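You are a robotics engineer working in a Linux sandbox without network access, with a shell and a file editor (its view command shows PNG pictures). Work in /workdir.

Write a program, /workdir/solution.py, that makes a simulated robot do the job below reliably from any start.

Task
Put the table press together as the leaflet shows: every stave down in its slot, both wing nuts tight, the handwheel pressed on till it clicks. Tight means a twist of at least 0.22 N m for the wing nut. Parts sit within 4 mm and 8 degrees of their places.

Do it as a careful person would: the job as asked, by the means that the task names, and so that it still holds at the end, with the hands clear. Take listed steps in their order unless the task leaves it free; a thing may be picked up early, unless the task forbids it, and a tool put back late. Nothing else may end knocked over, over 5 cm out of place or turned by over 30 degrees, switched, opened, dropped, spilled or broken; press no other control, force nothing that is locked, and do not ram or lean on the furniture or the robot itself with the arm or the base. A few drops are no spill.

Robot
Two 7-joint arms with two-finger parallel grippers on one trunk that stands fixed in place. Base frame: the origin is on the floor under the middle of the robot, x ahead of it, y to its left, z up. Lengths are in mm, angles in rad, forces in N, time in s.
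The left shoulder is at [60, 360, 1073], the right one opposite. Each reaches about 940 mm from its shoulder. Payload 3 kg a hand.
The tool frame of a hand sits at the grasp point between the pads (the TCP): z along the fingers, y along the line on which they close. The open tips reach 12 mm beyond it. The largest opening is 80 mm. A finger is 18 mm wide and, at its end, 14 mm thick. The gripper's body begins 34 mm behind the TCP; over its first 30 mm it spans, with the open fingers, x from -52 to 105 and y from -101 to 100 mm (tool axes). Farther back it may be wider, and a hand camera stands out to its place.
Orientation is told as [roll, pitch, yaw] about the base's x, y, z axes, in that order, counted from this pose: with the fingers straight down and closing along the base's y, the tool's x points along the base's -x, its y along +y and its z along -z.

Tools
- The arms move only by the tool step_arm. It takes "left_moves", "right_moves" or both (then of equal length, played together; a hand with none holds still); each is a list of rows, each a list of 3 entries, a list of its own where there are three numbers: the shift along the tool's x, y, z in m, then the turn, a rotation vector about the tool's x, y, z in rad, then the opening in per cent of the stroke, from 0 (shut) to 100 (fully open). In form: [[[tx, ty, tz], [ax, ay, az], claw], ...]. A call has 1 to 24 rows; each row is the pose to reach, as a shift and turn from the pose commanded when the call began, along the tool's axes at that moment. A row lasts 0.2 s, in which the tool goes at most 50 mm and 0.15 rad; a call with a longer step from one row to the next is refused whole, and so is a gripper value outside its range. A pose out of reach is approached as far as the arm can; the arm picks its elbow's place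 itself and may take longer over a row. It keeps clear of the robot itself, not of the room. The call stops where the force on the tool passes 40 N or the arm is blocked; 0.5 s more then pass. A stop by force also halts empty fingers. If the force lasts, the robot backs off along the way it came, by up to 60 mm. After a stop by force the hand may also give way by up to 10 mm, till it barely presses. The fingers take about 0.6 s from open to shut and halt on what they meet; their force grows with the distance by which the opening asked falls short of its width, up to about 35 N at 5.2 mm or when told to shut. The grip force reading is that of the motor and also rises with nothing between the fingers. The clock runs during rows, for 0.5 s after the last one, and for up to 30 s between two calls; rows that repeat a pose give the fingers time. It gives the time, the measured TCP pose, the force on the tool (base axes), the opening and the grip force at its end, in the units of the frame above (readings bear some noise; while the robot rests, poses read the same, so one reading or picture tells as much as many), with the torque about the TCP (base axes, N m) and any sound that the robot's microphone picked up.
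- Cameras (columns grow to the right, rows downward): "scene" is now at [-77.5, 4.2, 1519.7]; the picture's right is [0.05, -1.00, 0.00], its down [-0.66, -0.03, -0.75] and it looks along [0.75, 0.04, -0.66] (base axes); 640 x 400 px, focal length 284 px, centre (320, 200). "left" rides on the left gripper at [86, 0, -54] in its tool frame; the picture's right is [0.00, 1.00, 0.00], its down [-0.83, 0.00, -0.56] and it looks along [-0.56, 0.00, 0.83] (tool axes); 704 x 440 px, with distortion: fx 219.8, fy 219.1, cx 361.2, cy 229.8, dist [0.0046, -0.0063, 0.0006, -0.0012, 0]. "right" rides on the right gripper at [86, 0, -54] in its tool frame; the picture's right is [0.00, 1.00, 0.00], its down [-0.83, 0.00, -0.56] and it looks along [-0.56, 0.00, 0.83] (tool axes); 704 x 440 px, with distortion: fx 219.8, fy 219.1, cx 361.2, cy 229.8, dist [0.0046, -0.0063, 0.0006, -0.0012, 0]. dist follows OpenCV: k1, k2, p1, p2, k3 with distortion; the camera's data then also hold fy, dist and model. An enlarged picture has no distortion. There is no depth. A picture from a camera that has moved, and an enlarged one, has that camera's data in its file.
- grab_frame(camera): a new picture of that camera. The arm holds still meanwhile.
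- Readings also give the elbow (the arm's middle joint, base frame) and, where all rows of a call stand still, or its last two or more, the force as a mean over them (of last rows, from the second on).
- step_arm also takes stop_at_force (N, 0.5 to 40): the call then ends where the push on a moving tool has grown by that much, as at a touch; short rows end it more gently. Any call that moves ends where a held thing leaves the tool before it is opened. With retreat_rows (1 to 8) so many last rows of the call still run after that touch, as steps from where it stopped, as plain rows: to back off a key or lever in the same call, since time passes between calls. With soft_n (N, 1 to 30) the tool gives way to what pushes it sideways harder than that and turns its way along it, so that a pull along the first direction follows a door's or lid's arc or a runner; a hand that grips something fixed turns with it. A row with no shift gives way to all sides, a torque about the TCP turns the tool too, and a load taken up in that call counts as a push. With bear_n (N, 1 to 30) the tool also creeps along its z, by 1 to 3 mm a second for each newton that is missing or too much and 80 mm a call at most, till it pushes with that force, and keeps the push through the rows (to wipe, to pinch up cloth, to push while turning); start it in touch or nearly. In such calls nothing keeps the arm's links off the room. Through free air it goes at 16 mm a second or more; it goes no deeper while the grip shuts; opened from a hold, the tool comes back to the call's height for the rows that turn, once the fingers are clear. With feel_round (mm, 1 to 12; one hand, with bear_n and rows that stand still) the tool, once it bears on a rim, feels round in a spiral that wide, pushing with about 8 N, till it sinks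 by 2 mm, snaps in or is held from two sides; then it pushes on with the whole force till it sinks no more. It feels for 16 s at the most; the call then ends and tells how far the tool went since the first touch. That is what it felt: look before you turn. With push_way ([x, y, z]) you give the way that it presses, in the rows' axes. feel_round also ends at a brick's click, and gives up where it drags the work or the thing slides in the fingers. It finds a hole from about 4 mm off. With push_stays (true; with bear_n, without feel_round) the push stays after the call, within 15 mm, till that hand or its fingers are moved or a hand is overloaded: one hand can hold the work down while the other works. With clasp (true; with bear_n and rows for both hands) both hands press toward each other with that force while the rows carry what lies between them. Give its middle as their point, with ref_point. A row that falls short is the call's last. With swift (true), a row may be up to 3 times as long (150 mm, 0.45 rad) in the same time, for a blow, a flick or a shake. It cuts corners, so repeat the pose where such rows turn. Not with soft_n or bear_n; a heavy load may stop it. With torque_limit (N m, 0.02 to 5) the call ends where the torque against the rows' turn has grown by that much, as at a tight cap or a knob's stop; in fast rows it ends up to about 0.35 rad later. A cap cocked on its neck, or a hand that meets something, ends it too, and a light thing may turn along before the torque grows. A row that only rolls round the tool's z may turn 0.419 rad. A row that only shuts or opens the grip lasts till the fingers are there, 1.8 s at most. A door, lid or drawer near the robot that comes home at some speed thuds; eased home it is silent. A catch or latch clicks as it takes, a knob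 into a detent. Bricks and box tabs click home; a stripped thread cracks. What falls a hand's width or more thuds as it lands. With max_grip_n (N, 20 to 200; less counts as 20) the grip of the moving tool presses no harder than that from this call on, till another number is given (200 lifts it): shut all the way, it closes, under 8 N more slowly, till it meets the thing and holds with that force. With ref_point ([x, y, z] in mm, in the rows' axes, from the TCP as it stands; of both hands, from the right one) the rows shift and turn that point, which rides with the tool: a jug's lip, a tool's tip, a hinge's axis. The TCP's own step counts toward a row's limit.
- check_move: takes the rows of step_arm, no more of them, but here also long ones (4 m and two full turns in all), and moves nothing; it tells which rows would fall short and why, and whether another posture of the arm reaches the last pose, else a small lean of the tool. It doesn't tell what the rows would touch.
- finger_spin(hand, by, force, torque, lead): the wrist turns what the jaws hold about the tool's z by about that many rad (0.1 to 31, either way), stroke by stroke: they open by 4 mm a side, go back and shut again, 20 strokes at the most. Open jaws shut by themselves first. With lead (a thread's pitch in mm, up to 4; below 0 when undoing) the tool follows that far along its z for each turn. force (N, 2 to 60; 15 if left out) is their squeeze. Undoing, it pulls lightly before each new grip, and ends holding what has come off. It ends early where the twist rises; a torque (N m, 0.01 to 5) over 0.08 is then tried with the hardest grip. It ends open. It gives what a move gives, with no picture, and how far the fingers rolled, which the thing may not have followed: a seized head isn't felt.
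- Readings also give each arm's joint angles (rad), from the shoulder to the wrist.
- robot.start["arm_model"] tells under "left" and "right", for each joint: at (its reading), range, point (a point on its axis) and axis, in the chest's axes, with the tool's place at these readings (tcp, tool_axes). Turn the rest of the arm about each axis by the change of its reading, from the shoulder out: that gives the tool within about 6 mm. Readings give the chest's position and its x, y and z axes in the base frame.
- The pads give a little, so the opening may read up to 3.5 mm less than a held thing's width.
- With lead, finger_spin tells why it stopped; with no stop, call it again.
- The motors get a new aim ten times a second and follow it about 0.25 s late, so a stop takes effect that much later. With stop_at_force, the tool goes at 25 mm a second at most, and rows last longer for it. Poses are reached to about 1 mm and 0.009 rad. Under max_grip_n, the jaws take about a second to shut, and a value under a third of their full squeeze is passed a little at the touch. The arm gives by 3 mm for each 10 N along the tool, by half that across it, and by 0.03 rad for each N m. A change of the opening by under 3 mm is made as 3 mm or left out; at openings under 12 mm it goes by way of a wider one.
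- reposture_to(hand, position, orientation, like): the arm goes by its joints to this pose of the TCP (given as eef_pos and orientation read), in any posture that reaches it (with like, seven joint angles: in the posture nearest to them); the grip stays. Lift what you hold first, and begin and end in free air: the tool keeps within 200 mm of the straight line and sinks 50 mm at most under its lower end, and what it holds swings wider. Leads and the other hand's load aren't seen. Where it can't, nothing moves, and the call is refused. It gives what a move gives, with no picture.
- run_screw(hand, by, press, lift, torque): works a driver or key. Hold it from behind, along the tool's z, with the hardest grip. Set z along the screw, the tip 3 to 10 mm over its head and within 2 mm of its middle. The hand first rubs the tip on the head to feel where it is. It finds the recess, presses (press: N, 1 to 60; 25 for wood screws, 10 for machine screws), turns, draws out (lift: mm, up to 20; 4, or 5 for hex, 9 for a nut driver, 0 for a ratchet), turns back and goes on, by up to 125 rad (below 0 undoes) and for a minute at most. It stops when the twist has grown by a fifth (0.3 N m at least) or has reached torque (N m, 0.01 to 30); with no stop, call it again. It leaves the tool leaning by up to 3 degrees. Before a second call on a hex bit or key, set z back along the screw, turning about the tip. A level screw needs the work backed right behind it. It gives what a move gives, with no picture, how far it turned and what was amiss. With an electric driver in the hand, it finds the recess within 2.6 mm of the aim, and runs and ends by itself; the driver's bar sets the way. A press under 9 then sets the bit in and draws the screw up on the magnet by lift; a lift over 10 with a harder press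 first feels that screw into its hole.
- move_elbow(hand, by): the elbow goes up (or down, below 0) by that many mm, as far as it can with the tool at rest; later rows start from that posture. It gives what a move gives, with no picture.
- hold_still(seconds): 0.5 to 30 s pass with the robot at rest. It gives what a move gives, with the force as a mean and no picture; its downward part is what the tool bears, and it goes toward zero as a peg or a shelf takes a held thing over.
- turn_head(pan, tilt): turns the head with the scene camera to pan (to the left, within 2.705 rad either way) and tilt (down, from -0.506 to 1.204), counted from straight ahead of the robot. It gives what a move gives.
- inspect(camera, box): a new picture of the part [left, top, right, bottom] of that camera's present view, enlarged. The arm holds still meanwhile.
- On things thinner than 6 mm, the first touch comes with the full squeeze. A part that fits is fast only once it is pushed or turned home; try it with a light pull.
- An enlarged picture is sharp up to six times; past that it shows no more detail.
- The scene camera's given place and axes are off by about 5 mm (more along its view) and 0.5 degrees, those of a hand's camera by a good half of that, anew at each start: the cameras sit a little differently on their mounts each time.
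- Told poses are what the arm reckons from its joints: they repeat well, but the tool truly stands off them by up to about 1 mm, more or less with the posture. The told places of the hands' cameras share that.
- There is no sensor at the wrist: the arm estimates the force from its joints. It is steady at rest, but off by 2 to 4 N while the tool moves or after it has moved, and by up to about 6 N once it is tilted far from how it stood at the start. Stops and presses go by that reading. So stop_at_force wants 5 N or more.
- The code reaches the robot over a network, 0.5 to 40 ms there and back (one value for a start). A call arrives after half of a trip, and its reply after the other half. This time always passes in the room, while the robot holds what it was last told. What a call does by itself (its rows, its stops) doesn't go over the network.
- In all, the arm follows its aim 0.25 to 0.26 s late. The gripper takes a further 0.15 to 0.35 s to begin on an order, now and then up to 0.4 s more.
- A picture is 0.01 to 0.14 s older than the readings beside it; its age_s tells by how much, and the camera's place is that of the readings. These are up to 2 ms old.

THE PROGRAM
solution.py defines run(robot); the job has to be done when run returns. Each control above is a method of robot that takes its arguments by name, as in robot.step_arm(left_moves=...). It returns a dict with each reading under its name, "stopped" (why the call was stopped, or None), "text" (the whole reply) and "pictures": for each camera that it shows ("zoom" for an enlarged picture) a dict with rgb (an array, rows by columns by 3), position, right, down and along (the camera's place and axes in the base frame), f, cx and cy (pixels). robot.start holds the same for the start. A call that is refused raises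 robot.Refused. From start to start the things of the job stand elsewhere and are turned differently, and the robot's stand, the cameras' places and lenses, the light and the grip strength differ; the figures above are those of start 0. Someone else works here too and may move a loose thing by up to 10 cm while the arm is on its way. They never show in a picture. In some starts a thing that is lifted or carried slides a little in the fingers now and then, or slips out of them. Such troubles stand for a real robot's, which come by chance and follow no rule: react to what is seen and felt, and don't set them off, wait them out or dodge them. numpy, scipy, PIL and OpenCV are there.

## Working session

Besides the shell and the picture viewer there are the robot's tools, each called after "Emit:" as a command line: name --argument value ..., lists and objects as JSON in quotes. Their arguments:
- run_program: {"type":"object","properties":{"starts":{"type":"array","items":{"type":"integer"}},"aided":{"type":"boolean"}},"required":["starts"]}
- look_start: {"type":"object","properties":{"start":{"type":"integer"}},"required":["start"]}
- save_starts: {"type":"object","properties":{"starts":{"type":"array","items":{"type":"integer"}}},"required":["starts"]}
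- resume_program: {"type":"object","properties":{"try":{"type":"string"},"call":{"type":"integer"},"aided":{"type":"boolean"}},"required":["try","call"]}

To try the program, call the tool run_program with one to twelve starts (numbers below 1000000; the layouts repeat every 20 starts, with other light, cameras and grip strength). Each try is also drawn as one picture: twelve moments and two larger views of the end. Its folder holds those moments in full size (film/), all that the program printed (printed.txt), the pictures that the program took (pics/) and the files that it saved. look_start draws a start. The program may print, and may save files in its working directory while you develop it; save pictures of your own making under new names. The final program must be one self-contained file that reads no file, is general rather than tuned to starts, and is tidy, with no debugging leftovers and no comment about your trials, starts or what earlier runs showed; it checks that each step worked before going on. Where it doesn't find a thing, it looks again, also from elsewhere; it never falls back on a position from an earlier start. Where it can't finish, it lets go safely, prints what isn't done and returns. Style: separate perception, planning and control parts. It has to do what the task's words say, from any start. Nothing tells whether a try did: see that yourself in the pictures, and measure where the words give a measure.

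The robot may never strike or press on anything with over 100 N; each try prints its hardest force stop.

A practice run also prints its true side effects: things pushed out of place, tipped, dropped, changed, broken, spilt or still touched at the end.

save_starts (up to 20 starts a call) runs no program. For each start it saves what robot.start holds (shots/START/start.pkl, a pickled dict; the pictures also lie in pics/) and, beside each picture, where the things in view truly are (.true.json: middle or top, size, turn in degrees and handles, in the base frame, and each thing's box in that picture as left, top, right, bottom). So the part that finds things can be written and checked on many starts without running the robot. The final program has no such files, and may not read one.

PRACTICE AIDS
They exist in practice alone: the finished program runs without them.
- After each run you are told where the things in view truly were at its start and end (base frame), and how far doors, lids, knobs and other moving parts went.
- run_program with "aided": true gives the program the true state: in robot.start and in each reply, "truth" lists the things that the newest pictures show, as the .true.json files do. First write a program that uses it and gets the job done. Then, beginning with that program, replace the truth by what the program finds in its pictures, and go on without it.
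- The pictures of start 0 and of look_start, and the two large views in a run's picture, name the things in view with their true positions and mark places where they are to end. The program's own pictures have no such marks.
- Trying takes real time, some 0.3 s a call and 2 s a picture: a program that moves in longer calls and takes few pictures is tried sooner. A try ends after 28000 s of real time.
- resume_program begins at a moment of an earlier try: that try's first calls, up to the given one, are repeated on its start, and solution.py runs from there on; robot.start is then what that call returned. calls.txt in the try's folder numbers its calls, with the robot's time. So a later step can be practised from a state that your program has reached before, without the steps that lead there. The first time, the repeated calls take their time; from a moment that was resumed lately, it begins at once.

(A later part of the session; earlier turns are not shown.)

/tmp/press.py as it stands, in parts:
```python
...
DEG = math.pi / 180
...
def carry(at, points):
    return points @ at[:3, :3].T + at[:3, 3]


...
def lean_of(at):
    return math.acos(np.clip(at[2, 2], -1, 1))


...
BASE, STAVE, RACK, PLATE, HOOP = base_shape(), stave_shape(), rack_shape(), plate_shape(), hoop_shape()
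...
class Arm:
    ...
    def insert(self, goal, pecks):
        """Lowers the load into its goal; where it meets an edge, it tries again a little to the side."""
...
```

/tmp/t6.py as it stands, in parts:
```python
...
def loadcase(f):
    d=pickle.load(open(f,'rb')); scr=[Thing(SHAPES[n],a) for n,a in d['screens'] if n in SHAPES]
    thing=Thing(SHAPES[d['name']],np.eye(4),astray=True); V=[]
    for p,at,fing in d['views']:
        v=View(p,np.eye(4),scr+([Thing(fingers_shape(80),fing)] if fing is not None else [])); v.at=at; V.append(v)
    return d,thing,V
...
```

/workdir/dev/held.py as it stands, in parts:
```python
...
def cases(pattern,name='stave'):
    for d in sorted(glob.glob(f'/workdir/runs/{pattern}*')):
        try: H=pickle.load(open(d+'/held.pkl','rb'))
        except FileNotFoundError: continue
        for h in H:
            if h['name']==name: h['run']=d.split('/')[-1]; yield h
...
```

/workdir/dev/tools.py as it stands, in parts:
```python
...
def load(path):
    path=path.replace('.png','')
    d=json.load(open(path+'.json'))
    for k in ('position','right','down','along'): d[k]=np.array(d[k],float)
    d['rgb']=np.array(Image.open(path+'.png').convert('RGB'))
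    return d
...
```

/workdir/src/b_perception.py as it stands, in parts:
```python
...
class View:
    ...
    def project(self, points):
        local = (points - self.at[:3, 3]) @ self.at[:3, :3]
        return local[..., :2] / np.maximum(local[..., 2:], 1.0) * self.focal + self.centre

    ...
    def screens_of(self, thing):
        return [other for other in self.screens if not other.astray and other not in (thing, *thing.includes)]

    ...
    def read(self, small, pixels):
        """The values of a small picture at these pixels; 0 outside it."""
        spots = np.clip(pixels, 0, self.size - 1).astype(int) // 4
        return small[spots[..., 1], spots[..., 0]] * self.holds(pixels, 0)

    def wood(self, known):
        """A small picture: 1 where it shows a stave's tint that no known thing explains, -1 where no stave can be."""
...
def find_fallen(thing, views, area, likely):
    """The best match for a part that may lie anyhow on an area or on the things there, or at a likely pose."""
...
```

```bash
cd /workdir && cat src/e_job.py
```

```text
# =============================================================================
# The job: the leaflet's steps, each one checked before the next
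# =============================================================================

STRIPS = [((560, 1020), (y - 190, y + 190)) for y in (-380, 0, 380)]
SEEN, SEEN_AFAR = 0.55, 0.42
ATTEMPTS = 6

STAVE_TOP = SLOT_FLOOR + 2 * STAVE_HALF[2]
BEAM_TOP = POST_SHOULDER + BEAM_HIGH - BEAM_LOW
SIDES = (("left", POST_Y), ("right", -POST_Y))
STEPS = [
    ("the strainer plate", PLATE, upright(z=PLATE_FLOOR)),
    *((f"the stave at {bearing} degrees", STAVE, slot_place(bearing))
      for bearing in (0, 30, -30, 60, -60, -90, 90, 120, -120, 150, -150, 180)),
    ("the hoop", HOOP, upright(z=STAVE_TOP - HOOP_LEDGE)),
    ("the press head", HEAD, upright(z=POST_SHOULDER - BEAM_LOW)),
    *((f"the {side} washer", WASHER, upright(0, y, BEAM_TOP)) for side, y in SIDES),
    *((f"the {side} wing nut", NUT, upright(0, y, BEAM_TOP + WASHER_HEIGHT)) for side, y in SIDES),
    ("the handwheel", WHEEL, upright(z=POST_SHOULDER - BEAM_LOW + SPINDLE_TOP - WHEEL_SOCKET)),
]


def sits_in(part, seat):
    """Whether a part is down in a seat.  A wing nut may be anywhere on its thread; the wheel must have clicked."""
    offset = (part.at - seat)[:3, 3]
    return (np.hypot(*offset[:2]) < 4 and abs(offset[2]) < (THREAD_LENGTH + 4 if part.shape is NUT else 3.2)
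            and not part.toppled and (part.shape is not WHEEL or bool(part.holder)))


class Scout:
    """Points the cameras, and keeps the bench up to date with what they show."""

    def __init__(self, body, bench):
        self.body, self.bench, self.things = body, bench, bench.things

    def use(self, side):
        return self.body.use(side, self.things)

    def face(self, side, target, distance, yaw=0, elevation=60):
        """Brings a hand's camera to look at a point from this distance; the angles are in degrees."""
        tool = vantage(Room(self.things), side, target, distance, yaw * DEG, elevation * DEG)
        if tool is None:
            raise Setback(f"the {side} hand can't get a view")
        arm = self.use(side)
        arm.opening = 80.0
        arm.travel(self.things, tool)
        return arm

    def scene_looks(self):
        self.use(None)
        return [(self.body.look(np.array([[x0, (y0 + y1) / 2, TABLE], [x1, (y0 + y1) / 2, TABLE + 140]]), self.things),
                 ((x0, x1), (y0, y1))) for (x0, x1), (y0, y1) in STRIPS]

    def hand_looks(self):
        looks = []
        for area in STRIPS:
            middle = np.r_[np.mean(area, 1), TABLE]
            arm = self.face("left" if middle[1] > 0 else "right", middle, 430)
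            looks.append((arm.look(np.array(list(product(*area, [TABLE]))), self.things), area))
        return looks

    def look_around(self, middle, half, distance):
        """Views of what lies within so many mm of a point: from three sides, and from the scene camera."""
        corners, views = middle + np.array(list(product((-half, half), (-half, half), (0, 30)))), []
        for yaw in (-70, 0, 70):
            side = "left" if middle[1] > 0.5 * distance * math.sin(yaw * DEG) else "right"
            with suppress(Setback):
                views.append(self.face(side, middle, distance, yaw).look(corners, self.things))
        self.use(None)
        return views + [self.body.look(corners, self.things)]

    def locate(self, thing, looks):
        """Searches the whole table for a thing: with the scene camera, then with the hands'."""
        found = find(thing, looks)[0]
        if found.support < SEEN_AFAR and self.things:
            found = find(thing, self.hand_looks())[0]
        if found.support < SEEN_AFAR:
            raise Setback(f"the {thing.shape.name} isn't to be seen")
        return found.at

    def survey(self):
        """Finds everything on the table, and calibrates the cameras."""
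        bench = self.bench
        for arm in self.body.arms.values():
            arm.move(PARKS[arm.side])
        looks = self.scene_looks()
        for shape in (BASE, RACK, BOARD, HOOP, WHEEL, PLATE, HEAD):
            bench.add(shape, self.locate(Thing(shape.joined(STOCK.get(shape, [])), np.eye(4)), looks))
        behind = ((bench.base.place[0] + 130, bench.base.place[0] + 390), (-260, 260))
        view = self.body.look(np.array(list(product(*behind, (TABLE, TABLE + 300)))), self.things)
        found = find(Thing(LEAFLET, np.eye(4)), [(view, behind)])[0]
        if found.support > 0.3:
            bench.add(LEAFLET, found.at)
        for side, way in (("right", -1), ("left", 1)):
            self.calibrate(side, way)
            arm = self.face(side, bench.base.place + (0, 250 * way, 0), 430)
            for thing in bench.loose():
                if (thing.place - bench.base.place)[1] * way > 0:
                    self.sight(arm, thing, 16)

    def calibrate(self, side, way):
        """Measures the base, and how this hand's camera and the scene camera sit on their mounts."""
        base, views = self.bench.base, []
        corners = carry(base.at, np.array(list(product((-110, 110), (-130, 130), [50]))))
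        for yaw, elevation in ((0, 55), (-70 * way, 60), (20 * way, 42)):
            arm = self.face(side, base.place + 50 * UP, 300, yaw, elevation)
            views.append(arm.look(corners, self.things))
        guess = Thing(BASE, base.at, includes=(base,))
        at, arm.mount = calibrate(views, guess, arm.look(Thing(PADS, arm.tool).surroundings(10), []))
        if min(match([view], replace(guess, at=at), (1, 1, 1, 0.005, 0.005, 0.005)).support for view in views) < SEEN:
            raise Setback("the base can't be measured")
        change = level(at) @ inverse(level(base.at))
        for thing in self.things:
            thing.at = change @ thing.at
        base.at = at
        told = camera_pose(self.body.lenses["scene"])
        self.body.scene_mount = inverse(told) @ change @ told @ self.body.scene_mount

    def glance(self, arm, thing, span):
        """The best match for a thing within a span of where it is expected."""
        whole = self.bench.whole(thing)
        spin = 0.005 if thing.shape.symmetry == ROUND else 0.55 if thing.shape is WHEEL else 0.1
        view = arm.look(whole.surroundings(span + 8), self.things)
        return match([view], whole, (span, span, 1, 0.005, 0.005, spin), pose(thing.place))

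    def sight(self, arm, thing, span):
        """Measures a thing that is within a span of where it is expected; tells if it is."""
        found = self.glance(arm, thing, span)
        if found.support >= SEEN:
            self.bench.put(thing, found.at)
        return found.support >= SEEN

    def free_seats(self, thing):
        """Poses in which a fallen part may have ended up in the press or the rack."""
        seats = [self.bench.base.at @ place for _, shape, place in STEPS if shape is thing.shape]
        if thing.shape is NUT:
            seats = [raised(at, THREAD_LENGTH / 2) for seat in seats for at in spun(seat, 12)[:6]]
        if thing.shape is STAVE:
            seats += empty_slots(others(self.things, thing))
        rivals = others(self.bench.all(thing.shape), thing)
        return [at for at in seats if all(gap_between(at, other.at) > 12 for other in rivals)]

    def recover(self, thing, guess, half):
        """Searches round a guessed pose for a part that may lie anyhow, then from nearer; tells if it is found."""
        for span, distance, least in ((half, 340, SEEN_AFAR), (20, 150 + 2 * thing.shape.radius, SEEN)):
            middle = carry(guess, thing.shape.centre)
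            middle[2] = min(middle[2], TABLE + 30 if span > 50 else math.inf)
            likely = [at for at in [guess, *self.free_seats(thing)]
                      if np.abs(carry(at, thing.shape.centre) - middle)[:2].max() < span]
            found = find_fallen(thing, self.look_around(middle, span + thing.shape.radius + 10, distance),
                                [(x - span, x + span) for x in middle[:2]], likely)
            if found.support < least:
                return False
            guess = found.at
        thing.at = guess
        return True

    def clues(self, thing, looks):
        """Poses round which a fallen part may be, with spans: where it was lost, and whatever looks like it."""
        yield thing.at, 130
        yield from ((found.at, 45) for found in find(thing, looks)[:2])
        yield from ((found.at, 45) for found in find(thing, self.hand_looks())[:2])

    def take_stock(self, missed=None):
        """Looks the table over, and finds the things again that aren't where they were."""
        looks = self.scene_looks()
        for thing in sorted(self.bench.loose(), key=lambda thing: thing.astray):
            whole = self.bench.whole(thing)
            views = [view for view, area in looks if area[1][0] <= thing.place[1] < area[1][1]]
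            if thing.shape in SMALL or thing.shape in GRIPS and (thing.astray or thing.toppled):
                if not any(self.recover(thing, *clue) for clue in self.clues(thing, looks)):
                    raise Setback(f"the {thing.shape.name} is lost")
            elif thing is missed or thing.astray or match(views, whole, (5, 5, 2, 0.01, 0.01, 0.05)).support < SEEN_AFAR:
                thing.astray = True
                self.bench.put(thing, self.locate(whole, looks))
            thing.astray = False

    def measure_load(self, arm, margin):
        """Sees how the part sits in the fingers; gives the view, and whether the part was clear in it."""
        load = arm.load
        load.thing.at = arm.tool @ load.grip
        view = arm.look(load.thing.surroundings(margin), self.things)
        found = match_held(view, load.thing, arm.tool)
        if found.support >= SEEN_AFAR:
            load.grip, load.thing.at = inverse(arm.tool) @ found.at, found.at
        return view, found.support >= SEEN_AFAR

    def check_seat(self, arm, thing, seat):
        """Measures a part that was put into a seat; tells how far above that it is."""
        thing.at = pose(seat[:3, 3], level(thing.at)[:3, :3])
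        arm.travel(self.things, backed_off(Room(self.things), arm.side, arm.aim, arm.opening))
        view = arm.look(thing.surroundings(20), self.things)

        def higher(by, spans):
            return match([view], Thing(thing.shape, raised(thing.at, by), includes=(thing,)), spans)

        if thing.shape is NUT:
            found = higher(THREAD_LENGTH / 2, (1.2, 1.2, 7, 0.02, 0.02, 1.6))
        else:
            found = higher(0, (3, 3, 3, 0.04, 0.04, 0.03))
            proud = higher(10, (3, 3, 12, 0.1, 0.1, 0.03)) if found.support < 0.85 else found
            found = proud if proud.support > found.support + 0.1 else found
        if found.support < SEEN:
            thing.holder, thing.astray = None, True
            raise Setback(f"the {thing.shape.name} isn't seen in its place")
        thing.at, thing.astray = found.at, False
        return (found.at - seat)[2, 3]


class Job:
    """Puts the parts in, one after the other."""

    def __init__(self, robot):
        self.body, self.bench = Body(robot), Bench()
        self.scout, self.things = Scout(self.body, self.bench), self.bench.things
        self.done = {}

    def approach(self, transfer):
        """Goes to just above a part, with two looks on the way; tells whether it is where the plan took it to be."""
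        arm, thing, before = self.scout.use(transfer.side), transfer.thing, transfer.thing.at
        sought = thing.holder or thing
        above = raised(transfer.start @ transfer.grip.tool, 40)
        arm.opening = transfer.grip.opening
        arm.travel(self.things, backed_off(Room(others(self.things, thing)), arm.side, above, arm.opening))
        if self.scout.sight(arm, sought, 8):
            after = shifted(before, thing.place - before[:3, 3]) if thing.shape is WHEEL else thing.at
            if gap_between(before, after) > 3.5 or angle_between(before, after) > 0.05:
                return False
            transfer.start = after @ inverse(before) @ transfer.start
            arm.move(raised(transfer.start @ transfer.grip.tool, 40), pace=0.6)
            found = self.scout.glance(arm, sought, 3)
            if found.support >= SEEN_AFAR or found.count < 25:
                return True
            arm.rise(30)
        self.scout.take_stock(missed=sought)
        return False

    def take(self, transfer):
        """Grasps a part and lifts it; gives the arm."""
        arm, thing = self.body.arms[transfer.side], transfer.thing
        tool = transfer.start @ transfer.grip.tool
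        arm.grasp(thing, tool, transfer.grip)
        thing.holder = None
        arm.move(raised(tool, 20), pace=0.15)
        arm.move(raised(tool, lift_of(thing)), pace=0.6)
        return arm

    def drag(self, transfer):
        """Draws a part along the table: in the fingers, or under their tips."""
        arm, thing = self.body.arms[transfer.side], transfer.thing
        tool, shift = transfer.start @ transfer.grip.tool, (transfer.goal.at - transfer.start)[:3, 3] * (1, 1, 0)
        if transfer.grip.width:
            arm.grasp(thing, tool, transfer.grip)
            arm.move(shifted(tool, shift), pace=0.2)
            arm.release()
            arm.rise(45)
        else:
            arm.wipe(tool, shift)
            thing.at, thing.astray = shifted(thing.at, shift / 2), True
            self.scout.take_stock()

    def hover(self, arm, goals, goal):
        """Carries the load to above a goal, or above a better one if it has slid in the fingers; gives that goal."""
        load = arm.load
        for _ in range(ATTEMPTS):
            if not goal:
                grip = Grip(inverse(load.grip), load.opening, load.width)
                goal = best_goal(Room(others(self.things, load.thing)), arm.side, grip, goals)[0]
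            if not goal:
                break
            before = load.grip
            arm.travel(self.things, raised(goal.at, goal.drop) @ inverse(load.grip))
            if not self.scout.measure_load(arm, 22)[1] and goal.entry and load.thing.shape is not STAVE:
                break
            if gap_between(before, load.grip) < 4.5 and angle_between(before, load.grip) < 0.06:
                arm.move(raised(goal.at, goal.drop) @ inverse(load.grip), pace=0.4)
                return goal
            goal = None
        raise Setback(f"the {load.thing.shape.name} sits badly in the fingers")

    def put_in(self, arm, holder, goals, goal):
        """Puts the load, which hovers over a goal, into the base or the rack; lets go, and looks at it."""
        thing = arm.load.thing
        for attempt, pecks in enumerate(PECKS):
            if attempt:
                arm.rise(goal.drop - goal.entry - 3)
                goal = self.hover(arm, goals, goal)
            arm.move(raised(goal.at, goal.entry + 9) @ inverse(arm.load.grip), pace=0.4)
            seen = match([self.scout.measure_load(arm, 45)[0]], holder, (1.5, 1.5, 1, 0.004, 0.004, 0.006))
            aimed = goal.moved(seen.at @ inverse(holder.at)) if seen.support > 0.65 and seen.count > 60 else goal
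            if arm.insert(aimed, pecks):
                break
        else:
            raise Setback(f"the {thing.shape.name} doesn't go in")
        if thing.shape is WHEEL:
            if not arm.press_till_click():
                raise Setback("the handwheel doesn't click")
            thing.holder = holder
        nudge, opening = None, None
        if goal.lean:
            nudge, opening, _ = nudge_pose(Room(others(self.things, thing)), arm.side, arm.tool, aimed, 0)
            if nudge is None:
                raise Setback("there is no room to stand the stave up")
        arm.release(opening)
        thing.at, thing.astray = goal.rest, not thing.holder
        if goal.lean:
            arm.move(nudge, pace=0.08)
        arm.rise(40)
        if thing.astray:
            self.scout.check_seat(arm, thing, goal.rest)

    def put_aside(self, arm, goals, goal=None):
        """Puts the load into the rack or onto the table."""
        thing, goal = arm.load.thing, self.hover(arm, goals, goal)
        if goal.entry:
            rack = self.bench.one(RACK)
            self.put_in(arm, rack, goals, goal)
            seats = [seat for seat in (rack.at @ place for place in RACK_PLACES) if sits_in(thing, seat)]
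            if seats:
                thing.at, thing.holder = seats[0], rack
        else:
            arm.sink(goal.drop + 25)
            arm.release()
            thing.at = goal.rest
            arm.rise(40)

    def fit(self, parts, seat):
        """Brings one of these like parts into its seat in the press; gives that part."""
        base, goals = self.bench.base, goals_for(parts[0].shape, seat)
        for _ in range(2 * ATTEMPTS):
            parts = sorted(parts, key=lambda part: gap_between(part.at, base.at))
            transfer = plan_next(self.things, [part for part in parts if not part.holder][:1] or parts, goals)
            if not transfer:
                raise Setback(f"no arm can bring the {parts[0].shape.name} to its place")
            if not self.approach(transfer):
                continue
            if transfer.dragged:
                self.drag(transfer)
            elif transfer.goals is goals:
                arm = self.take(transfer)
                self.put_in(arm, base, goals, self.hover(arm, goals, transfer.goal))
                return transfer.thing
            else:
                self.put_aside(self.take(transfer), transfer.goals, transfer.goal)
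        raise Setback(f"the {parts[0].shape.name} keeps getting away")

    def run_down(self, nut, seat, room, height):
        """Cranks a wing nut down its stud from this height; gives the arm."""
        centre = seat[:3, 3] + 10.5 * UP
        posture = plan_posture(room, np.arange(-120, 121, 30) * DEG, lambda lean, yaw: [
            beside_hub(centre, lean, yaw, bearing) for bearing in np.arange(0, 360, 45) * DEG], 0)
        if not posture:
            raise Setback("no hand can go round the wing nut")
        side, lean, yaw = posture
        poses = [beside_hub(centre + UP * max(height - turns * THREAD_LEAD, 0), lean, yaw,
                            yaw_of(nut.at) + math.pi / 2 - 2 * math.pi * turns)
                 for turns in np.arange(0, THREAD_LENGTH / THREAD_LEAD + 2.5, 1 / 24)]
        arm = self.scout.use(side)
        arm.opening = 0.0
        arm.travel(self.things, raised(poses[0], 35))
        arm.crank(poses)
        return arm

    def twist_home(self, nut, seat, room):
        """One stroke on a wing nut that is down; gives the arm, and whether the nut got tight."""
        def stroke(lean, yaw, step=15):
            return [leaning(seat[:3, 3] + 6 * UP, lean, yaw - k * DEG) for k in range(0, 91, step)]

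        posture = plan_posture(room, yaw_of(nut.at) - 15 * DEG + np.array([0, math.pi]), stroke, FORK_OPENING + 5)
        if not posture:
            raise Setback("no hand can twist the wing nut")
        arm, poses = self.scout.use(posture[0]), stroke(*posture[1:], 5)
        arm.opening = FORK_OPENING
        arm.travel(self.things, raised(poses[0], 40))
        return arm, arm.twist(poses, seat[:3, 3])

    def tighten(self, nut, seat):
        """Runs a wing nut down and twists it, till it is seen to be down and felt to be tight."""
        room, height = Room(others(self.things, nut, *self.bench.all(WASHER))), THREAD_LENGTH
        for _ in range(ATTEMPTS):
            height = self.scout.check_seat(self.run_down(nut, seat, room, height), nut, seat)
            if height < 4:
                arm, tight = self.twist_home(nut, seat, room)
                height = self.scout.check_seat(arm, nut, seat)
                if tight and height < 3:
                    return
        raise Setback("the wing nut doesn't get tight")

    def install(self, name, shape, place):
        """One step of the leaflet."""
        seat, spare = self.bench.base.at @ place, others(self.bench.all(shape), *self.done.values())
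        part = next((part for part in spare if sits_in(part, seat)), None) or self.fit(spare, seat)
        if not sits_in(part, seat):
            raise Setback(f"{name} isn't down")
        part.holder = self.bench.base
        if shape is NUT:
            self.tighten(part, seat)
        self.done[name] = part

    def free_hands(self):
        """Takes the hands up out of the work; what one of them holds is put aside."""
        for arm in self.body.arms.values():
            if arm.load and not arm.holding:
                arm.load.thing.astray = True
                arm.release()
            if not arm.parked:
                arm.rise(45)
            if arm.load:
                self.put_aside(arm, righting_goals(self.things, arm.load.thing))

    def persist(self, action, regroup):
        """Does something; after a setback, it frees the hands, regroups and tries again."""
        for attempt in range(ATTEMPTS):
            try:
                if attempt:
                    self.free_hands()
                    regroup()
                return action()
            except Setback as setback:
                trouble = setback
        raise trouble

    def withdraw(self):
        """Leaves both hands empty and parked; a part that can't be put aside is lowered where it is."""
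        with suppress(Setback):
            self.free_hands()
        for arm in self.body.arms.values():
            if arm.load:
                with suppress(Setback):
                    arm.sink(arm.tool[2, 3] - TABLE)
                arm.release()
                arm.rise(45)
        self.scout.use(None)

    def run(self):
        try:
            self.persist(self.scout.survey, self.things.clear)
            for step in STEPS:
                self.persist(partial(self.install, *step), self.scout.take_stock)
        except Setback as trouble:
            print(f"Stopped, because {trouble}.")
            print("Not done:", ", ".join(name for name, *_ in STEPS if name not in self.done))
        try:
            self.withdraw()
        except Setback as trouble:
            print(f"The hands aren't parked, because {trouble}.")


def run(robot):
    Job(robot).run()
```

```bash
cd /workdir && cat dev/log.py dev/drop.py dev/build.py dev/ed.py dev/ev.py dev/viz.py; cat /tmp/t6.py; cat /tmp/t9.py; ls; ls runs 2>/dev/null | tail -30
```

```text
# development only: logging and state snapshots around the job
import time, pickle, os, sys
np.set_printoptions(precision=1, suppress=True, linewidth=200)
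LOG = {'calls': 0, 't0': time.time()}
def show(at): return f"{at[:3,3]}r{np.degrees(Rotation.from_matrix(at[:3,:3]).as_euler('xyz'))}"
def say(*a): print(f"[{LOG['calls']}]", *a, flush=True)
_call, _reaches, _match, _find, _plan_next, _step, _cal = Body.call, Arm.reaches, match, find, plan_next, Job.install, calibrate
def call(self, name, **k):
    r = _call(self, name, **k); LOG['calls'] += 1; LOG['clock'] = r.get('clock', LOG.get('clock')); LOG['truth'] = r.get('truth')
    extra = r.get('heard') or ''
    if name == 'step_arm' and (r['stopped'] and 'changed by as' not in r['stopped'] or extra):
        s = 'left' if 'left_moves' in k else 'right'
        say('STOP', (r['stopped'] or '')[:70], extra, 'F', np.array(r[s + '_wrist_force']), 'p', np.array(r[s + '_eef_pos']), 'w', r[s + '_gripper_width'])
    return r
def reaches(self, poses):
    ok = _reaches(self, poses); LOG['calls'] += 1
    if not ok and LOG.get('short') != show(poses[-1]):
        LOG['short'] = show(poses[-1]); say('falls short', self.side, show(self.aim), show(poses[-1]), self.reading('joint angles').round(2).tolist(), str(LOG['check'].get(self.side + ' hand would fall short'))[:260])
    return ok
_ask = Body.ask
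def ask(self, name, **k):
    r = _ask(self, name, **k)
    if name == 'check_move': LOG['check'] = r
    if name == 'reposture_to': s = k['hand']; say('  reposture', s, np.round(self.reply[s + '_joint angles'], 1), '->', np.round(r[s + '_joint angles'], 1), r['stopped'] or '')
    return r
Body.ask = ask
def match(view, thing, spans, frame=None, keep=3):
    m = _match(view, thing, spans, frame, keep)
    if not LOG.get('quiet'): say(f'  see {thing.shape.name} d{show(inverse(thing.at) @ m.at)} s={m.support:.2f} n={m.count}')
    return m
_held = match_held; HELD = []
def match_held(view, thing, tool):
    LOG['quiet'] = 1; m = _held(view, thing, tool); LOG['quiet'] = 0
    HELD.append(dict(call=LOG['calls'], name=thing.shape.name, at=thing.at, tool=tool, cam=view.at, found=m.at, support=m.support, truth=LOG.get('truth'),
                     screens=[(t.shape.name, t.at) for t in view.screens_of(thing)][:-1], width=view.screens[-1].shape.solids[0, 1] * 2 - 14))
    pickle.dump(HELD, open('held.pkl', 'wb'))
    say(f'  held {thing.shape.name} d{show(inverse(thing.at) @ m.at)} s={m.support:.2f} n={m.count}', true_of(thing.shape, m.at)); return m
def true_of(shape, at):
    c = carry(at, np.array([0, 0, (shape.balls[:, 2].max() + shape.balls[:, 2].min()) / 2]))
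    T = [t for t in LOG.get('truth') or [] if t['name'] == shape.name]
    if not T: return ''
    t = min(T, key=lambda t: np.linalg.norm(t['centre'] - c))
    return f"TRUE-est {t['centre'] - c} " + str({k: v for k, v in t.items() if k not in ('name', 'centre', 'box', 'size', 'boxes')})[:90]
def find(thing, looks):
    LOG['quiet'] = 1; ms = _find(thing, looks); LOG['quiet'] = 0; m = ms[0]
    say(f'  find {thing.shape.name} {show(m.at)} s={m.support:.2f} n={m.count}'); return ms
_fallen = find_fallen
def find_fallen(thing, views, area, likely):
    pickle.dump(dict(name=thing.shape.name, area=area, likely=likely, truth=LOG.get('truth'), screens=[(t.shape.name, t.at) for t in views[-1].screens_of(thing)],
                     views=[(v.picture, v.at, v.screens[-1].at if v.screens[-1].shape.name == 'fingers' else None) for v in views]), open(f"fallen{LOG['calls']}.pkl", 'wb'))
    t0 = time.time(); LOG['quiet'] = 1; m = _fallen(thing, views, area, likely); LOG['quiet'] = 0
    say(f'  fallen {thing.shape.name} {show(m.at)} s={m.support:.2f} n={m.count} views={len(views)} {time.time()-t0:.0f}s', true_of(thing.shape, m.at)); return m
_view = View.__init__
def view_init(self, picture, *a): _view(self, picture, *a); self.picture = picture
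View.__init__ = view_init
def calibrate(*a):
    LOG['quiet'] = 1; r = _cal(*a); LOG['quiet'] = 0; say('calib', show(r[0]), show(r[1])); return r
def plan_next(things, parts, goals):
    t0 = time.time(); t = _plan_next(things, parts, goals)
    say('plan', t and f"{t.side} {t.thing.shape.name} at {t.start[:2,3]} h{t.grip.tool[2,3]:.0f} tilt {np.degrees(math.acos(-t.grip.tool[2,2])):.0f} lean {t.goal.lean/DEG:.0f} cost {t.cost:.0f}" + ('' if t.goals is goals else f' {"DRAG" if t.dragged else "RELAY"} {show(t.goal.at)}'), f'{time.time()-t0:.0f}s')
    return t
def traced(cls, name, after):
    old = getattr(cls, name)
    def new(self, *a, **k):
        r = old(self, *a, **k); say(' ', name, after(self, r, *a)); return r
    setattr(cls, name, new)
_open = Arm.set_opening
def set_opening(self, o, **k):
    _open(self, o, **k)
    if o == 0: say('  shut w=', self.width, 'F', self.reading('wrist_force'))
Arm.set_opening = set_opening
traced(Arm, 'sink', lambda s, r, *a: f'{r} ' + (f"{(s.tool @ s.load.grip - LOG['goal'].at)[:3,3]}" if s.load and 'goal' in LOG else ''))
traced(Arm, 'wiggle', lambda s, r, *a: a)
traced(Arm, 'twist_about', lambda s, r, *a: f'{r:.2f} w={s.width}')
_insert = Arm.insert
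def insert(self, goal, p): LOG['goal'] = goal; return _insert(self, goal, p)
_init = Setback.__init__
def setback(self, *a):
    _init(self, *a); say('SETBACK', *a)
    LOG['setbacks'] = LOG.get('setbacks', 0) + 1
    if LOG['setbacks'] > MAX_SETBACKS: raise SystemExit
MAX_SETBACKS = 7
SHAPES = {s.name: s for s in (BASE, STAVE, RACK, PLATE, HOOP, HEAD, BOARD, WASHER, NUT, WHEEL, LEAFLET)}
def snapshot(job):
    T = job.things; ix = lambda t: None if t is None else T.index(t)
    return dict(things=[(t.shape.name, t.at, ix(t.holder)) for t in T], done={k: ix(v) for k, v in job.done.items()}, lenses=job.body.lenses,
                scene=job.body.scene_mount, arms={s: (a.mount, a.aim, a.opening) for s, a in job.body.arms.items()}, calls=LOG['calls'])
def restore(job, d):
    T = job.things; T += [Thing(SHAPES[n], at) for n, at, _ in d['things']]
    for t, (_, _, h) in zip(T, d['things']): t.holder = None if h is None else T[h]
    job.done = {k: v and T[v] for k, v in d['done'].items()}; job.body.lenses = d['lenses']; job.body.scene_mount = d['scene']; LOG['calls'] = d['calls']
    for s, a in job.body.arms.items(): a.mount, a.aim, a.opening = d['arms'][s]
def step(self, name, *a):
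    if name in self.done: return
    if STOP_AT and STOP_AT in name: raise SystemExit
    k = [s[0] for s in STEPS].index(name)
    if k in SKIP: self.done[name] = None; return
    if LOG.get('k') != k: LOG['k'] = k; pickle.dump(snapshot(self), open(f'state{k}.pkl', 'wb'))
    say(f"=== {k} {name} clock={LOG.get('clock')} real={time.time()-LOG['t0']:.0f}")
    return _step(self, name, *a)
Body.call, Arm.reaches, Arm.insert, Job.install, Setback.__init__ = call, reaches, insert, step, setback
def run(robot):
    job = Job(robot)
    if RESUME: restore(job, pickle.load(open(RESUME, 'rb'))); job.scout.survey = lambda: None
    try: job.run()
    except SystemExit: pass
    say(f"end clock={LOG.get('clock')} real={time.time()-LOG['t0']:.0f}")
    print('.' * int(os.environ.get('PAD', 1600)))
# development only: lets parts fall on purpose, to try the recovery
import random
RNG = random.Random()
DROPS = {k: RNG.randint(4, 26) for k in RNG.sample(range(1, 13), 3) + [RNG.choice((15, 16)), RNG.choice((17, 18)), RNG.choice((0, 13, 14, 19, 15, 17))]}
MAX_SETBACKS = 40
_play = Arm.play
def play(self, poses, **options):
    k = LOG.get('k')
    if self.load and k in DROPS and not options and len(poses) > 2:
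        DROPS[k] -= len(poses)
        if DROPS[k] <= 0:
            cut = max(len(poses) + DROPS.pop(k), 1)
            if cut > 2: _play(self, poses[:cut - 2])
            self.opening = self.load.opening
            say('DROP', self.load.thing.shape.name, (poses[cut - 1] @ self.load.grip)[:3, 3])
            return _play(self, poses[max(cut - 2, 0):cut + 1] + [poses[min(cut, len(poses) - 1)]] * 2)
    return _play(self, poses, **options)
Arm.play = play
_persist = Job.persist
def persist(self, action, regroup):
    for attempt in range(5):
        try:
            if attempt: self.free_hands(); regroup()
            return action()
        except Setback as setback: trouble = setback
    name, shape = action.args[:2]
    say('GAVE UP', name, trouble); self.done[name] = None
    if shape not in SMALL: raise SystemExit
    for t in self.bench.loose():
        if t.shape is shape: t.holder, t.astray = self.bench.base, False; self.done[name] = t
    self.free_hands()
Job.persist = persist
"""python3 dev/build.py [-|dev [RUN K] [stop=NAME] [extra.py]]: writes solution.py; also /tmp/press.py (library only)."""
import sys,glob,pickle
lib=''.join(open(f).read() for f in sorted(glob.glob('/workdir/src/[a-z]_*.py')))
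open('/tmp/press.py','w').write(lib)
a=sys.argv[1:]
if a[:1]==['-']: sys.exit()
if a[:1]==['dev']:
    skip=[int(k) for x in a if x.startswith('skip=') for r in x[5:].split(',') for k in range(int(r.split('-')[0]),int(r.split('-')[-1])+1)]
    stop=[x[5:] for x in a if x.startswith('stop=')]; extra=[x for x in a if x.endswith('.py')]; a=[x for x in a if '=' not in x and x not in extra]
    path=None
    if len(a)>1:
        path=sorted(glob.glob(f'/workdir/runs/{a[1]}*'))[0]+f'/state{a[2]}.pkl'; print(path,'call',pickle.load(open(path,'rb'))['calls'])
    lib+=f'\n\nRESUME, STOP_AT, SKIP = {path!r}, {stop[0] if stop else None!r}, {skip!r}\n'+open('/workdir/dev/log.py').read()+''.join(open(x).read() for x in extra)
open('/workdir/solution.py','w').write(lib)
def sub(f,a,b,n=1):
    f='/workdir/src/'+{'a':'a_geometry.py','b':'b_perception.py','c':'c_planning.py','d':'d_control.py','e':'e_job.py'}[f] if len(f)==1 else f
    s=open(f).read(); assert a in s,(f,a); assert n==0 or s.count(a)==1,(f,a,s.count(a)); open(f,'w').write(s.replace(a,b))
def block(f,start,end,new):
    """replaces from the text start up to (not including) the text end"""
    f='/workdir/src/'+{'a':'a_geometry.py','b':'b_perception.py','c':'c_planning.py','d':'d_control.py','e':'e_job.py'}[f] if len(f)==1 else f
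    s=open(f).read(); assert s.count(start)==1,(start,s.count(start)); i=s.index(start); j=s.index(end,i+1) if end else len(s); open(f,'w').write(s[:i]+new+s[j:])
import sys,glob,re
for d in sorted(glob.glob(f'/workdir/runs/{sys.argv[1]}'),key=lambda s:int(s.split('start')[1])):
    print('#',d.split('/')[-1]); k=None; out=[]; last=None
    for l in open(d+'/printed.txt'):
        m=re.match(r'\[(\d+)\] *(.*)',l)
        if not m: continue
        c,t=m.groups()
        if t.startswith('==='): k=t.split()[1]
        if t.startswith('DROP'): out.append(f"\n  k{k} [{c}] {t}")
        elif t.startswith('SETBACK') and 'slipped' not in t:
            t=t[8:].replace('the ','')[:34]
            out.append('!' if t==last else f" ![{c}]{t}"); last=t
        elif 'held thing left' in t: out.append(f"\n  k{k} [{c}] REAL SLIP")
        elif t.startswith('GAVE'): out.append(f' GAVEUP{k}'); last=None
        elif t.startswith('plan') and ('DRAG' in t or 'RELAY' in t): out.append(' D' if 'DRAG' in t else ' R')
        elif t.startswith('fallen'):
            m=re.search(r's=([\d.]+)',t); out.append(f' f{m[1][1:]}')
    print(''.join(o[:140] for o in out)[:int(sys.argv[2]) if len(sys.argv)>2 else 1500])
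import sys; sys.path.insert(0,'/tmp'); sys.path.insert(0,'/workdir/dev')
from press import *
from tools import load
from PIL import Image
import time
np.set_printoptions(precision=2,suppress=True,linewidth=170)
def overlay(view,pairs,rot=True):
    im=np.clip(view.image,0,255).astype('u1').copy()
    for thing,at in pairs:
        p,w=view.edges_of(thing,at)
        if len(p)==0: continue
        u=view.project(p); al=unit(view.project(p+w)-u)
        off,st=view.nearest_edges(u,al,3)
        for q,o,s in zip(u,off,st):
            cv2.circle(im,(int(q[0]*16),int(q[1]*16)),18,(0,255,0) if s>1 and abs(o)<1.2 else (0,128,255),-1,cv2.LINE_AA,4)
    return im[::-1,::-1] if rot else im
def sheet(ims,out='/tmp/a.png',cols=2,s=1):
    ims=[cv2.resize(i,None,fx=s,fy=s,interpolation=cv2.INTER_AREA) for i in ims]
    h=max(i.shape[0] for i in ims); w=max(i.shape[1] for i in ims)
    W=np.zeros((h*((len(ims)+cols-1)//cols),w*cols,3),'u1')
    for k,i in enumerate(ims): W[k//cols*h:k//cols*h+i.shape[0],k%cols*w:k%cols*w+i.shape[1]]=i
    Image.fromarray(W).save(out)
def show(at): return f"{at[:3,3]} r{np.degrees(Rotation.from_matrix(at[:3,:3]).as_euler('xyz'))}"
import pickle,glob
SHAPES={s.name:s for s in (BASE,STAVE,RACK,PLATE,HOOP,HEAD,BOARD,WASHER,NUT,WHEEL,LEAFLET)}
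def state(run,k):
    d=pickle.load(open(f'/workdir/runs/{run}/state{k}.pkl','rb'))
    T=[Thing(SHAPES[n],at) for n,at,_ in d['things']]
    for t,(_,_,h) in zip(T,d['things']): t.holder=None if h is None else T[h]
    return d,T
def pic(run,k): return load(glob.glob(f'/workdir/runs/{run}*/pics/{k:03d}_*.png')[0])
def crop(im,view,p,half=60,s=4):
    u=view.project(p).round().astype(int); im=np.pad(im,((half,half),(half,half),(0,0)))
    return cv2.resize(im[u[1]:u[1]+2*half,u[0]:u[0]+2*half][::-1,::-1],None,fx=s,fy=s,interpolation=cv2.INTER_CUBIC)
def picfile(run,call):
    """the picture of the first inspect at or after this call"""
    d=f'/workdir/runs/{run}'; calls=[int(l.split()[0]) for l in open(d+'/calls.txt') if 'inspect' in l]
    files=sorted(glob.glob(d+'/pics/*_zoom.png'),key=lambda f:int(f.split('/')[-1].split('_')[0])); calls=calls[-len(files):]
    return next(f for c,f in zip(calls,files) if c>=call)
def picat(run,call): return load(picfile(run,call))
import sys; sys.path.insert(0,'/workdir/dev')
from viz import *
def loadcase(f):
    d=pickle.load(open(f,'rb')); scr=[Thing(SHAPES[n],a) for n,a in d['screens'] if n in SHAPES]
    thing=Thing(SHAPES[d['name']],np.eye(4),astray=True); V=[]
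    for p,at,fing in d['views']:
        v=View(p,np.eye(4),scr+([Thing(fingers_shape(80),fing)] if fing is not None else [])); v.at=at; V.append(v)
    return d,thing,V
if __name__=='__main__':
  for f in sorted(glob.glob('/workdir/runs/029*/fallen*.pkl')):
    d=pickle.load(open(f,'rb')); print(f[14:],d['name'],np.round(d['area']).tolist(),len(d['views']),[ (t['centre'],t.get('tilt')) for t in d['truth'] or [] if t['name']==d['name'] and (t['centre'][2]<775 or d['name']!='stave')])
import sys; sys.path.insert(0,'/tmp')
from t6 import *
L=pickle.load(open('/tmp/cases.pkl','rb'))
easy=lambda f,T: T and T[0]['centre'][2]==744 and any(s in f for s in ('030_start17','030_start3','030_start2'))
L=[c for i,c in enumerate(L) if not easy(*c) or i%5==0][int(sys.argv[1])::2]
for f,T in L:
    d,thing,V=loadcase(f); t0=time.time()
    m=find_fallen(thing,V,d['area'],d['likely']); c=carry(m.at,STAVE.centre)
    K=[t for t in d['truth'] if t['name']=='stave']; t=min(K,key=lambda t:np.linalg.norm(t['centre']-c)) if K else dict(centre=c*0,tilt=0,foot_top_z=[0,0])
    z=Thing(STAVE,m.at).balls()[:,2]
    print(f[17:-4],round(np.ptp(d['area'][0])),f'{time.time()-t0:.0f}s s={m.support:.2f} n={m.count}',(c-t['centre']).round().astype(int),round(lean_of(m.at)/DEG),t['tilt'],(np.array([z.min(),z.max()])-t['foot_top_z']).round())
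dev
pics
runs
shots
solution.py
src
start0
027_start1
027_start10
027_start11
027_start12
027_start2
027_start3
027_start4
027_start5
027_start6
027_start7
027_start8
027_start9
028_start1
028_start11
028_start12
028_start9
029_start0
029_start13
029_start14
029_start15
029_start16
029_start17
029_start18
029_start19
030_start16
030_start17
030_start2
030_start3
030_start6
030_start8
```

```bash
cd /workdir && grep -H "held thing left" runs/*/printed.txt | cut -c1-230 | tail -50
```

```text
runs/015_start0/printed.txt:52 52.1 [-0.04 -0.1  -0.04] [-2.2 -0.2  2. ] 31.8 stopped in row 4 (right hand): the held thing left the tool; the commanded pose is now the measured one []
runs/015_start0/printed.txt:84 84.2 [0.05 0.03 0.03] [-0.4  0.7  2.5] 0.0 stopped in row 3 (right hand): the held thing left the tool; the commanded pose is now the measured one []
runs/017_start0/printed.txt:143 nut 161 (0.87 46) tau 0.09 lag 0.0 w 22.6 [-1.4  5.2  1.6] stopped in row 5 (right hand): the held thing left the tool; the commanded pose is now the measured one []
runs/017_start0/printed.txt:stopped in row 5 (right hand): the held thing left the tool; the commanded pose is now the measured one
runs/025_start0/printed.txt:[603] STOP stopped in row 3 (left hand): the held thing left the tool; the comman [] F [-0.1 -1.7  2.2] p [ 722.7  127.9 1041.9] w 0.0
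runs/027_start11/printed.txt:[629] STOP stopped in row 3 (left hand): the held thing left the tool; the comman [] F [ 1.9 -0.8  0. ] p [790.6  55.5 961. ] w 32.9
runs/027_start12/printed.txt:[627] STOP stopped in row 1 (right hand): the held thing left the tool; the comma [] F [ 1.  -0.6 -0.1] p [788.1 102.6 995.2] w 0.0
runs/027_start7/printed.txt:[293] {'stopped': 'stopped in row 15 (left hand): the held thing left the tool; the commanded pose is now the measured one', 'clock': 429.1, 'chest position': [0.1, 0.3, 1073.0], 'chest axes': [[1.0, 0.
runs/027_start7/printed.txt:[293] STOP stopped in row 15 (left hand): the held thing left the tool; the comma ['heard: thud'] F [-1.   1.6  0.3] p [739.9 148.9 971.8] w 0.0
runs/028_start1/printed.txt:[76] {'stopped': 'stopped in row 14 (left hand): the held thing left the tool; the commanded pose is now the measured one', 'clock': 111.4, 'chest position': [-0.2, 0.1, 1073.1], 'chest axes': [[1.0, 0.
runs/028_start1/printed.txt:[76] STOP stopped in row 14 (left hand): the held thing left the tool; the comma ['heard: thud'] F [-0.2 -0.5 -0.5] p [ 742.3   49.1 1078.9] w 0.0
runs/028_start11/printed.txt:[212] STOP stopped in row 3 (left hand): the held thing left the tool; the comman [] F [ 3.2 -0.5  1. ] p [790.5  53.7 960.9] w 25.5
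runs/028_start11/printed.txt:[287] STOP stopped in row 2 (right hand): the held thing left the tool; the comma [] F [-0.8  1.7  2.3] p [ 789.9 -151.8  961. ] w 18.9
runs/028_start12/printed.txt:[155] {'stopped': 'stopped in row 5 (right hand): the held thing left the tool; the commanded pose is now the measured one', 'clock': 202.1, 'chest position': [0.1, 0.0, 1072.9], 'chest axes': [[1.0, -
runs/028_start12/printed.txt:[155] STOP stopped in row 5 (right hand): the held thing left the tool; the comma ['heard: thud'] F [ 1.5 -0.7  0. ] p [ 658.6 -436.6  995.7] w 0.0
runs/029_start0/printed.txt:[619] STOP stopped in row 3 (right hand): the held thing left the tool; the comma  F [-2.8  0.5  1.4] p [789.3 -53.8 961.7] w 22.9
runs/029_start13/printed.txt:[636] STOP stopped in row 3 (right hand): the held thing left the tool; the comma  F [-1.9  1.4 -0.9] p [ 652.4 -205.3  786.3] w 0.0
runs/029_start15/printed.txt:[599] STOP stopped in row 5 (right hand): the held thing left the tool; the comma thud F [-1.3 -1.  -1.1] p [ 729.5 -167.6  995.4] w 0.0
runs/029_start16/printed.txt:[195] STOP stopped in row 4 (right hand): the held thing left the tool; the comma  F [-0.9 -0.3 -0.7] p [ 816.6 -141.6  912. ] w 0.0
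runs/029_start18/printed.txt:[405] STOP stopped in row 1 (left hand): the held thing left the tool; the comman  F [-2.6 -0.9  2. ] p [835.8 170.4 817.2] w 0.0
runs/029_start19/printed.txt:[139] STOP stopped in row 10 (right hand): the held thing left the tool; the comm thud F [ 0.   0.8 -0.8] p [730.1 -28.9 964.9] w 0.0
runs/030_start17/printed.txt:[3065] STOP stopped in row 3 (left hand): the held thing left the tool; the comman  F [ 0.6 -0.3 -0.7] p [791.2 154.1 962.1] w 23.1
runs/030_start17/printed.txt:[3131] STOP stopped in row 3 (right hand): the held thing left the tool; the comma  F [-0.1  1.9  1.6] p [790.2 -53.2 961.9] w 19.4
runs/030_start2/printed.txt:[3798] STOP stopped in row 3 (right hand): the held thing left the tool; the comma  F [-2.1  2.8  2.9] p [790.2 -53.  961.1] w 21.1
```

```bash
cd /workdir && cat > /tmp/t10.py <<'EOF'
import sys; sys.path.insert(0,'/tmp')
from t6 import *
L=pickle.load(open('/tmp/cases.pkl','rb'))
easy=lambda f,T: T and T[0]['centre'][2]==744 and any(s in f for s in ('030_start17','030_start3','030_start2'))
L=[c for i,c in enumerate(L) if not easy(*c) or i%5==0][int(sys.argv[1])::2]
body = np.array(list(product((-10, 0, 10), (-2.5, 2.5), np.linspace(3, 97, 12))))
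for f,T in L:
    d,thing,V=loadcase(f); t0=time.time()
    m=find_fallen(thing,V,d['area'],d['likely']); c=carry(m.at,STAVE.centre)
    K=[t for t in d['truth'] if t['name']=='stave']; t=min(K,key=lambda t:np.linalg.norm(t['centre']-c)) if K else dict(centre=c*0,tilt=0,foot_top_z=[0,0])
    known=V[0].screens_of(thing)
    tint=[v.read(v.wood(known),v.project(carry(m.at,body))).mean() for v in V]
    print(f[17:-4],round(np.ptp(d['area'][0])),f's={m.support:.2f} n={m.count}',round(np.linalg.norm(c-t['centre'])),round(lean_of(m.at)/DEG),t['tilt'],np.round(tint,1))
EOF
python3 dev/build.py - && (OMP_NUM_THREADS=1 python3 /tmp/t10.py 0 > /tmp/o0.txt 2>&1 & OMP_NUM_THREADS=1 python3 /tmp/t10.py 1 > /tmp/o1.txt 2>&1; wait; cat /tmp/o0.txt /tmp/o1.txt | sort)
```

```text
_start16/fallen1132 260 s=0.50 n=259 1 111 108 [0.8 0.9 0.7 0.8]
_start16/fallen1148 40 s=0.59 n=225 3 106 108 [0.6 0.9 1.  1. ]
_start16/fallen1256 260 s=0.65 n=263 2 180 0 [0.9 1.  0.5 1. ]
_start16/fallen1272 90 s=0.52 n=268 2 0 0 [1.  1.  1.  0.9]
_start16/fallen1285 40 s=0.54 n=76 66 90 0 [0.  0.  0.1 0. ]
_start16/fallen219 260 s=0.51 n=267 2 87 90 [ 0.3  0.6 -0.8  1. ]
_start16/fallen235 90 s=0.75 n=268 2 90 90 [0.6 1.  0.9 0.9]
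_start16/fallen267 260 s=0.71 n=268 2 90 90 [0.3 0.9 0.1 0.6]
_start16/fallen285 260 s=0.37 n=189 91 0 90 [ 0.  0. -0.  0.]
_start16/fallen298 40 s=0.60 n=222 3 88 90 [0.9 0.9 0.7 0.6]
_start17/fallen107 90 s=0.30 n=159 252 90 0 [-1.  -0.  -0.9]
_start17/fallen190 260 s=0.40 n=238 605 93 0 [-0.2 -0.1 -0.  -0.1]
_start17/fallen253 260 s=0.75 n=249 1 90 90 [0.8 0.7 0.6 0.8]
_start17/fallen523 40 s=0.82 n=242 1 90 90 [1.  1.  0.9 0.8]
_start17/fallen896 260 s=0.80 n=243 1 90 90 [0.8 0.6 0.4 0.6]
_start17/fallen97 260 s=0.70 n=235 2 17 18 [0.  0.4 0.  0.4]
_start19/fallen163 260 s=0.57 n=244 2 0 0 [0.4 0.9 0.3 1. ]
_start19/fallen179 24 s=0.64 n=269 1 180 0 [1.  0.8 0.9 0.9]
_start2/fallen2330 260 s=0.70 n=234 1 89 90 [0.7 0.7 0.4 0.5]
_start2/fallen2346 40 s=0.63 n=258 2 91 90 [0.9 0.7 0.5 0.4]
_start2/fallen2718 260 s=0.42 n=236 11 95 90 [0.2 0.9 0.8 0.8]
_start2/fallen2731 40 s=0.50 n=244 86 89 90 [-1.  -1.  -1.  -0.8]
_start2/fallen2786 260 s=0.44 n=258 569 90 90 [-1. -1. -1. -1.]
_start2/fallen3034 260 s=0.48 n=219 1 10 10 [0.6 0.8 0.4 0.4]
_start2/fallen3402 260 s=0.66 n=222 1 78 75 [0.5 0.7 0.8 0.4]
_start2/fallen3418 40 s=0.77 n=234 1 105 75 [0.9 0.8 0.9 0.5]
_start2/fallen448 40 s=0.74 n=242 1 90 90 [1.  0.9 1.  0.7]
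_start3/fallen140 40 s=0.75 n=186 1 91 90 [1.  0.7 0.9]
_start3/fallen270 260 s=0.78 n=275 1 90 90 [0.8 0.3 0.4 0.8]
_start3/fallen606 260 s=0.71 n=238 1 90 90 [0.6 0.6 0.4 0.6]
_start3/fallen622 40 s=0.80 n=237 1 89 90 [1.  1.  0.8 0.8]
_start6/fallen306 260 s=0.55 n=204 4 69 111 [0.6 0.6 0.4 0.7]
_start6/fallen322 40 s=0.51 n=201 3 113 111 [0.8 0.8 0.7 0.7]
_start6/fallen335 90 s=0.46 n=174 299 88 0 [ 0.4  0.4 -0.1  0.5]
_start6/fallen356 260 s=0.46 n=200 254 34 0 [-0.3 -0.3 -0.4]
_start8/fallen196 260 s=0.46 n=259 1 88 90 [0.4 1.  0.4 0.9]
_start8/fallen212 40 s=0.66 n=255 2 90 90 [1.  1.  1.  0.6]
_start8/fallen449 260 s=0.58 n=219 4 90 90 [0.7 0.9 0.6 0.7]
_start8/fallen459 40 s=0.63 n=137 1 90 90 [1.  0.7 0.9]
_start8/fallen596 260 s=0.69 n=235 3 89 90 [0.5 0.7 0.5 0.8]
_start8/fallen612 40 s=0.58 n=246 1 90 90 [1.  1.  0.7 1. ]
```

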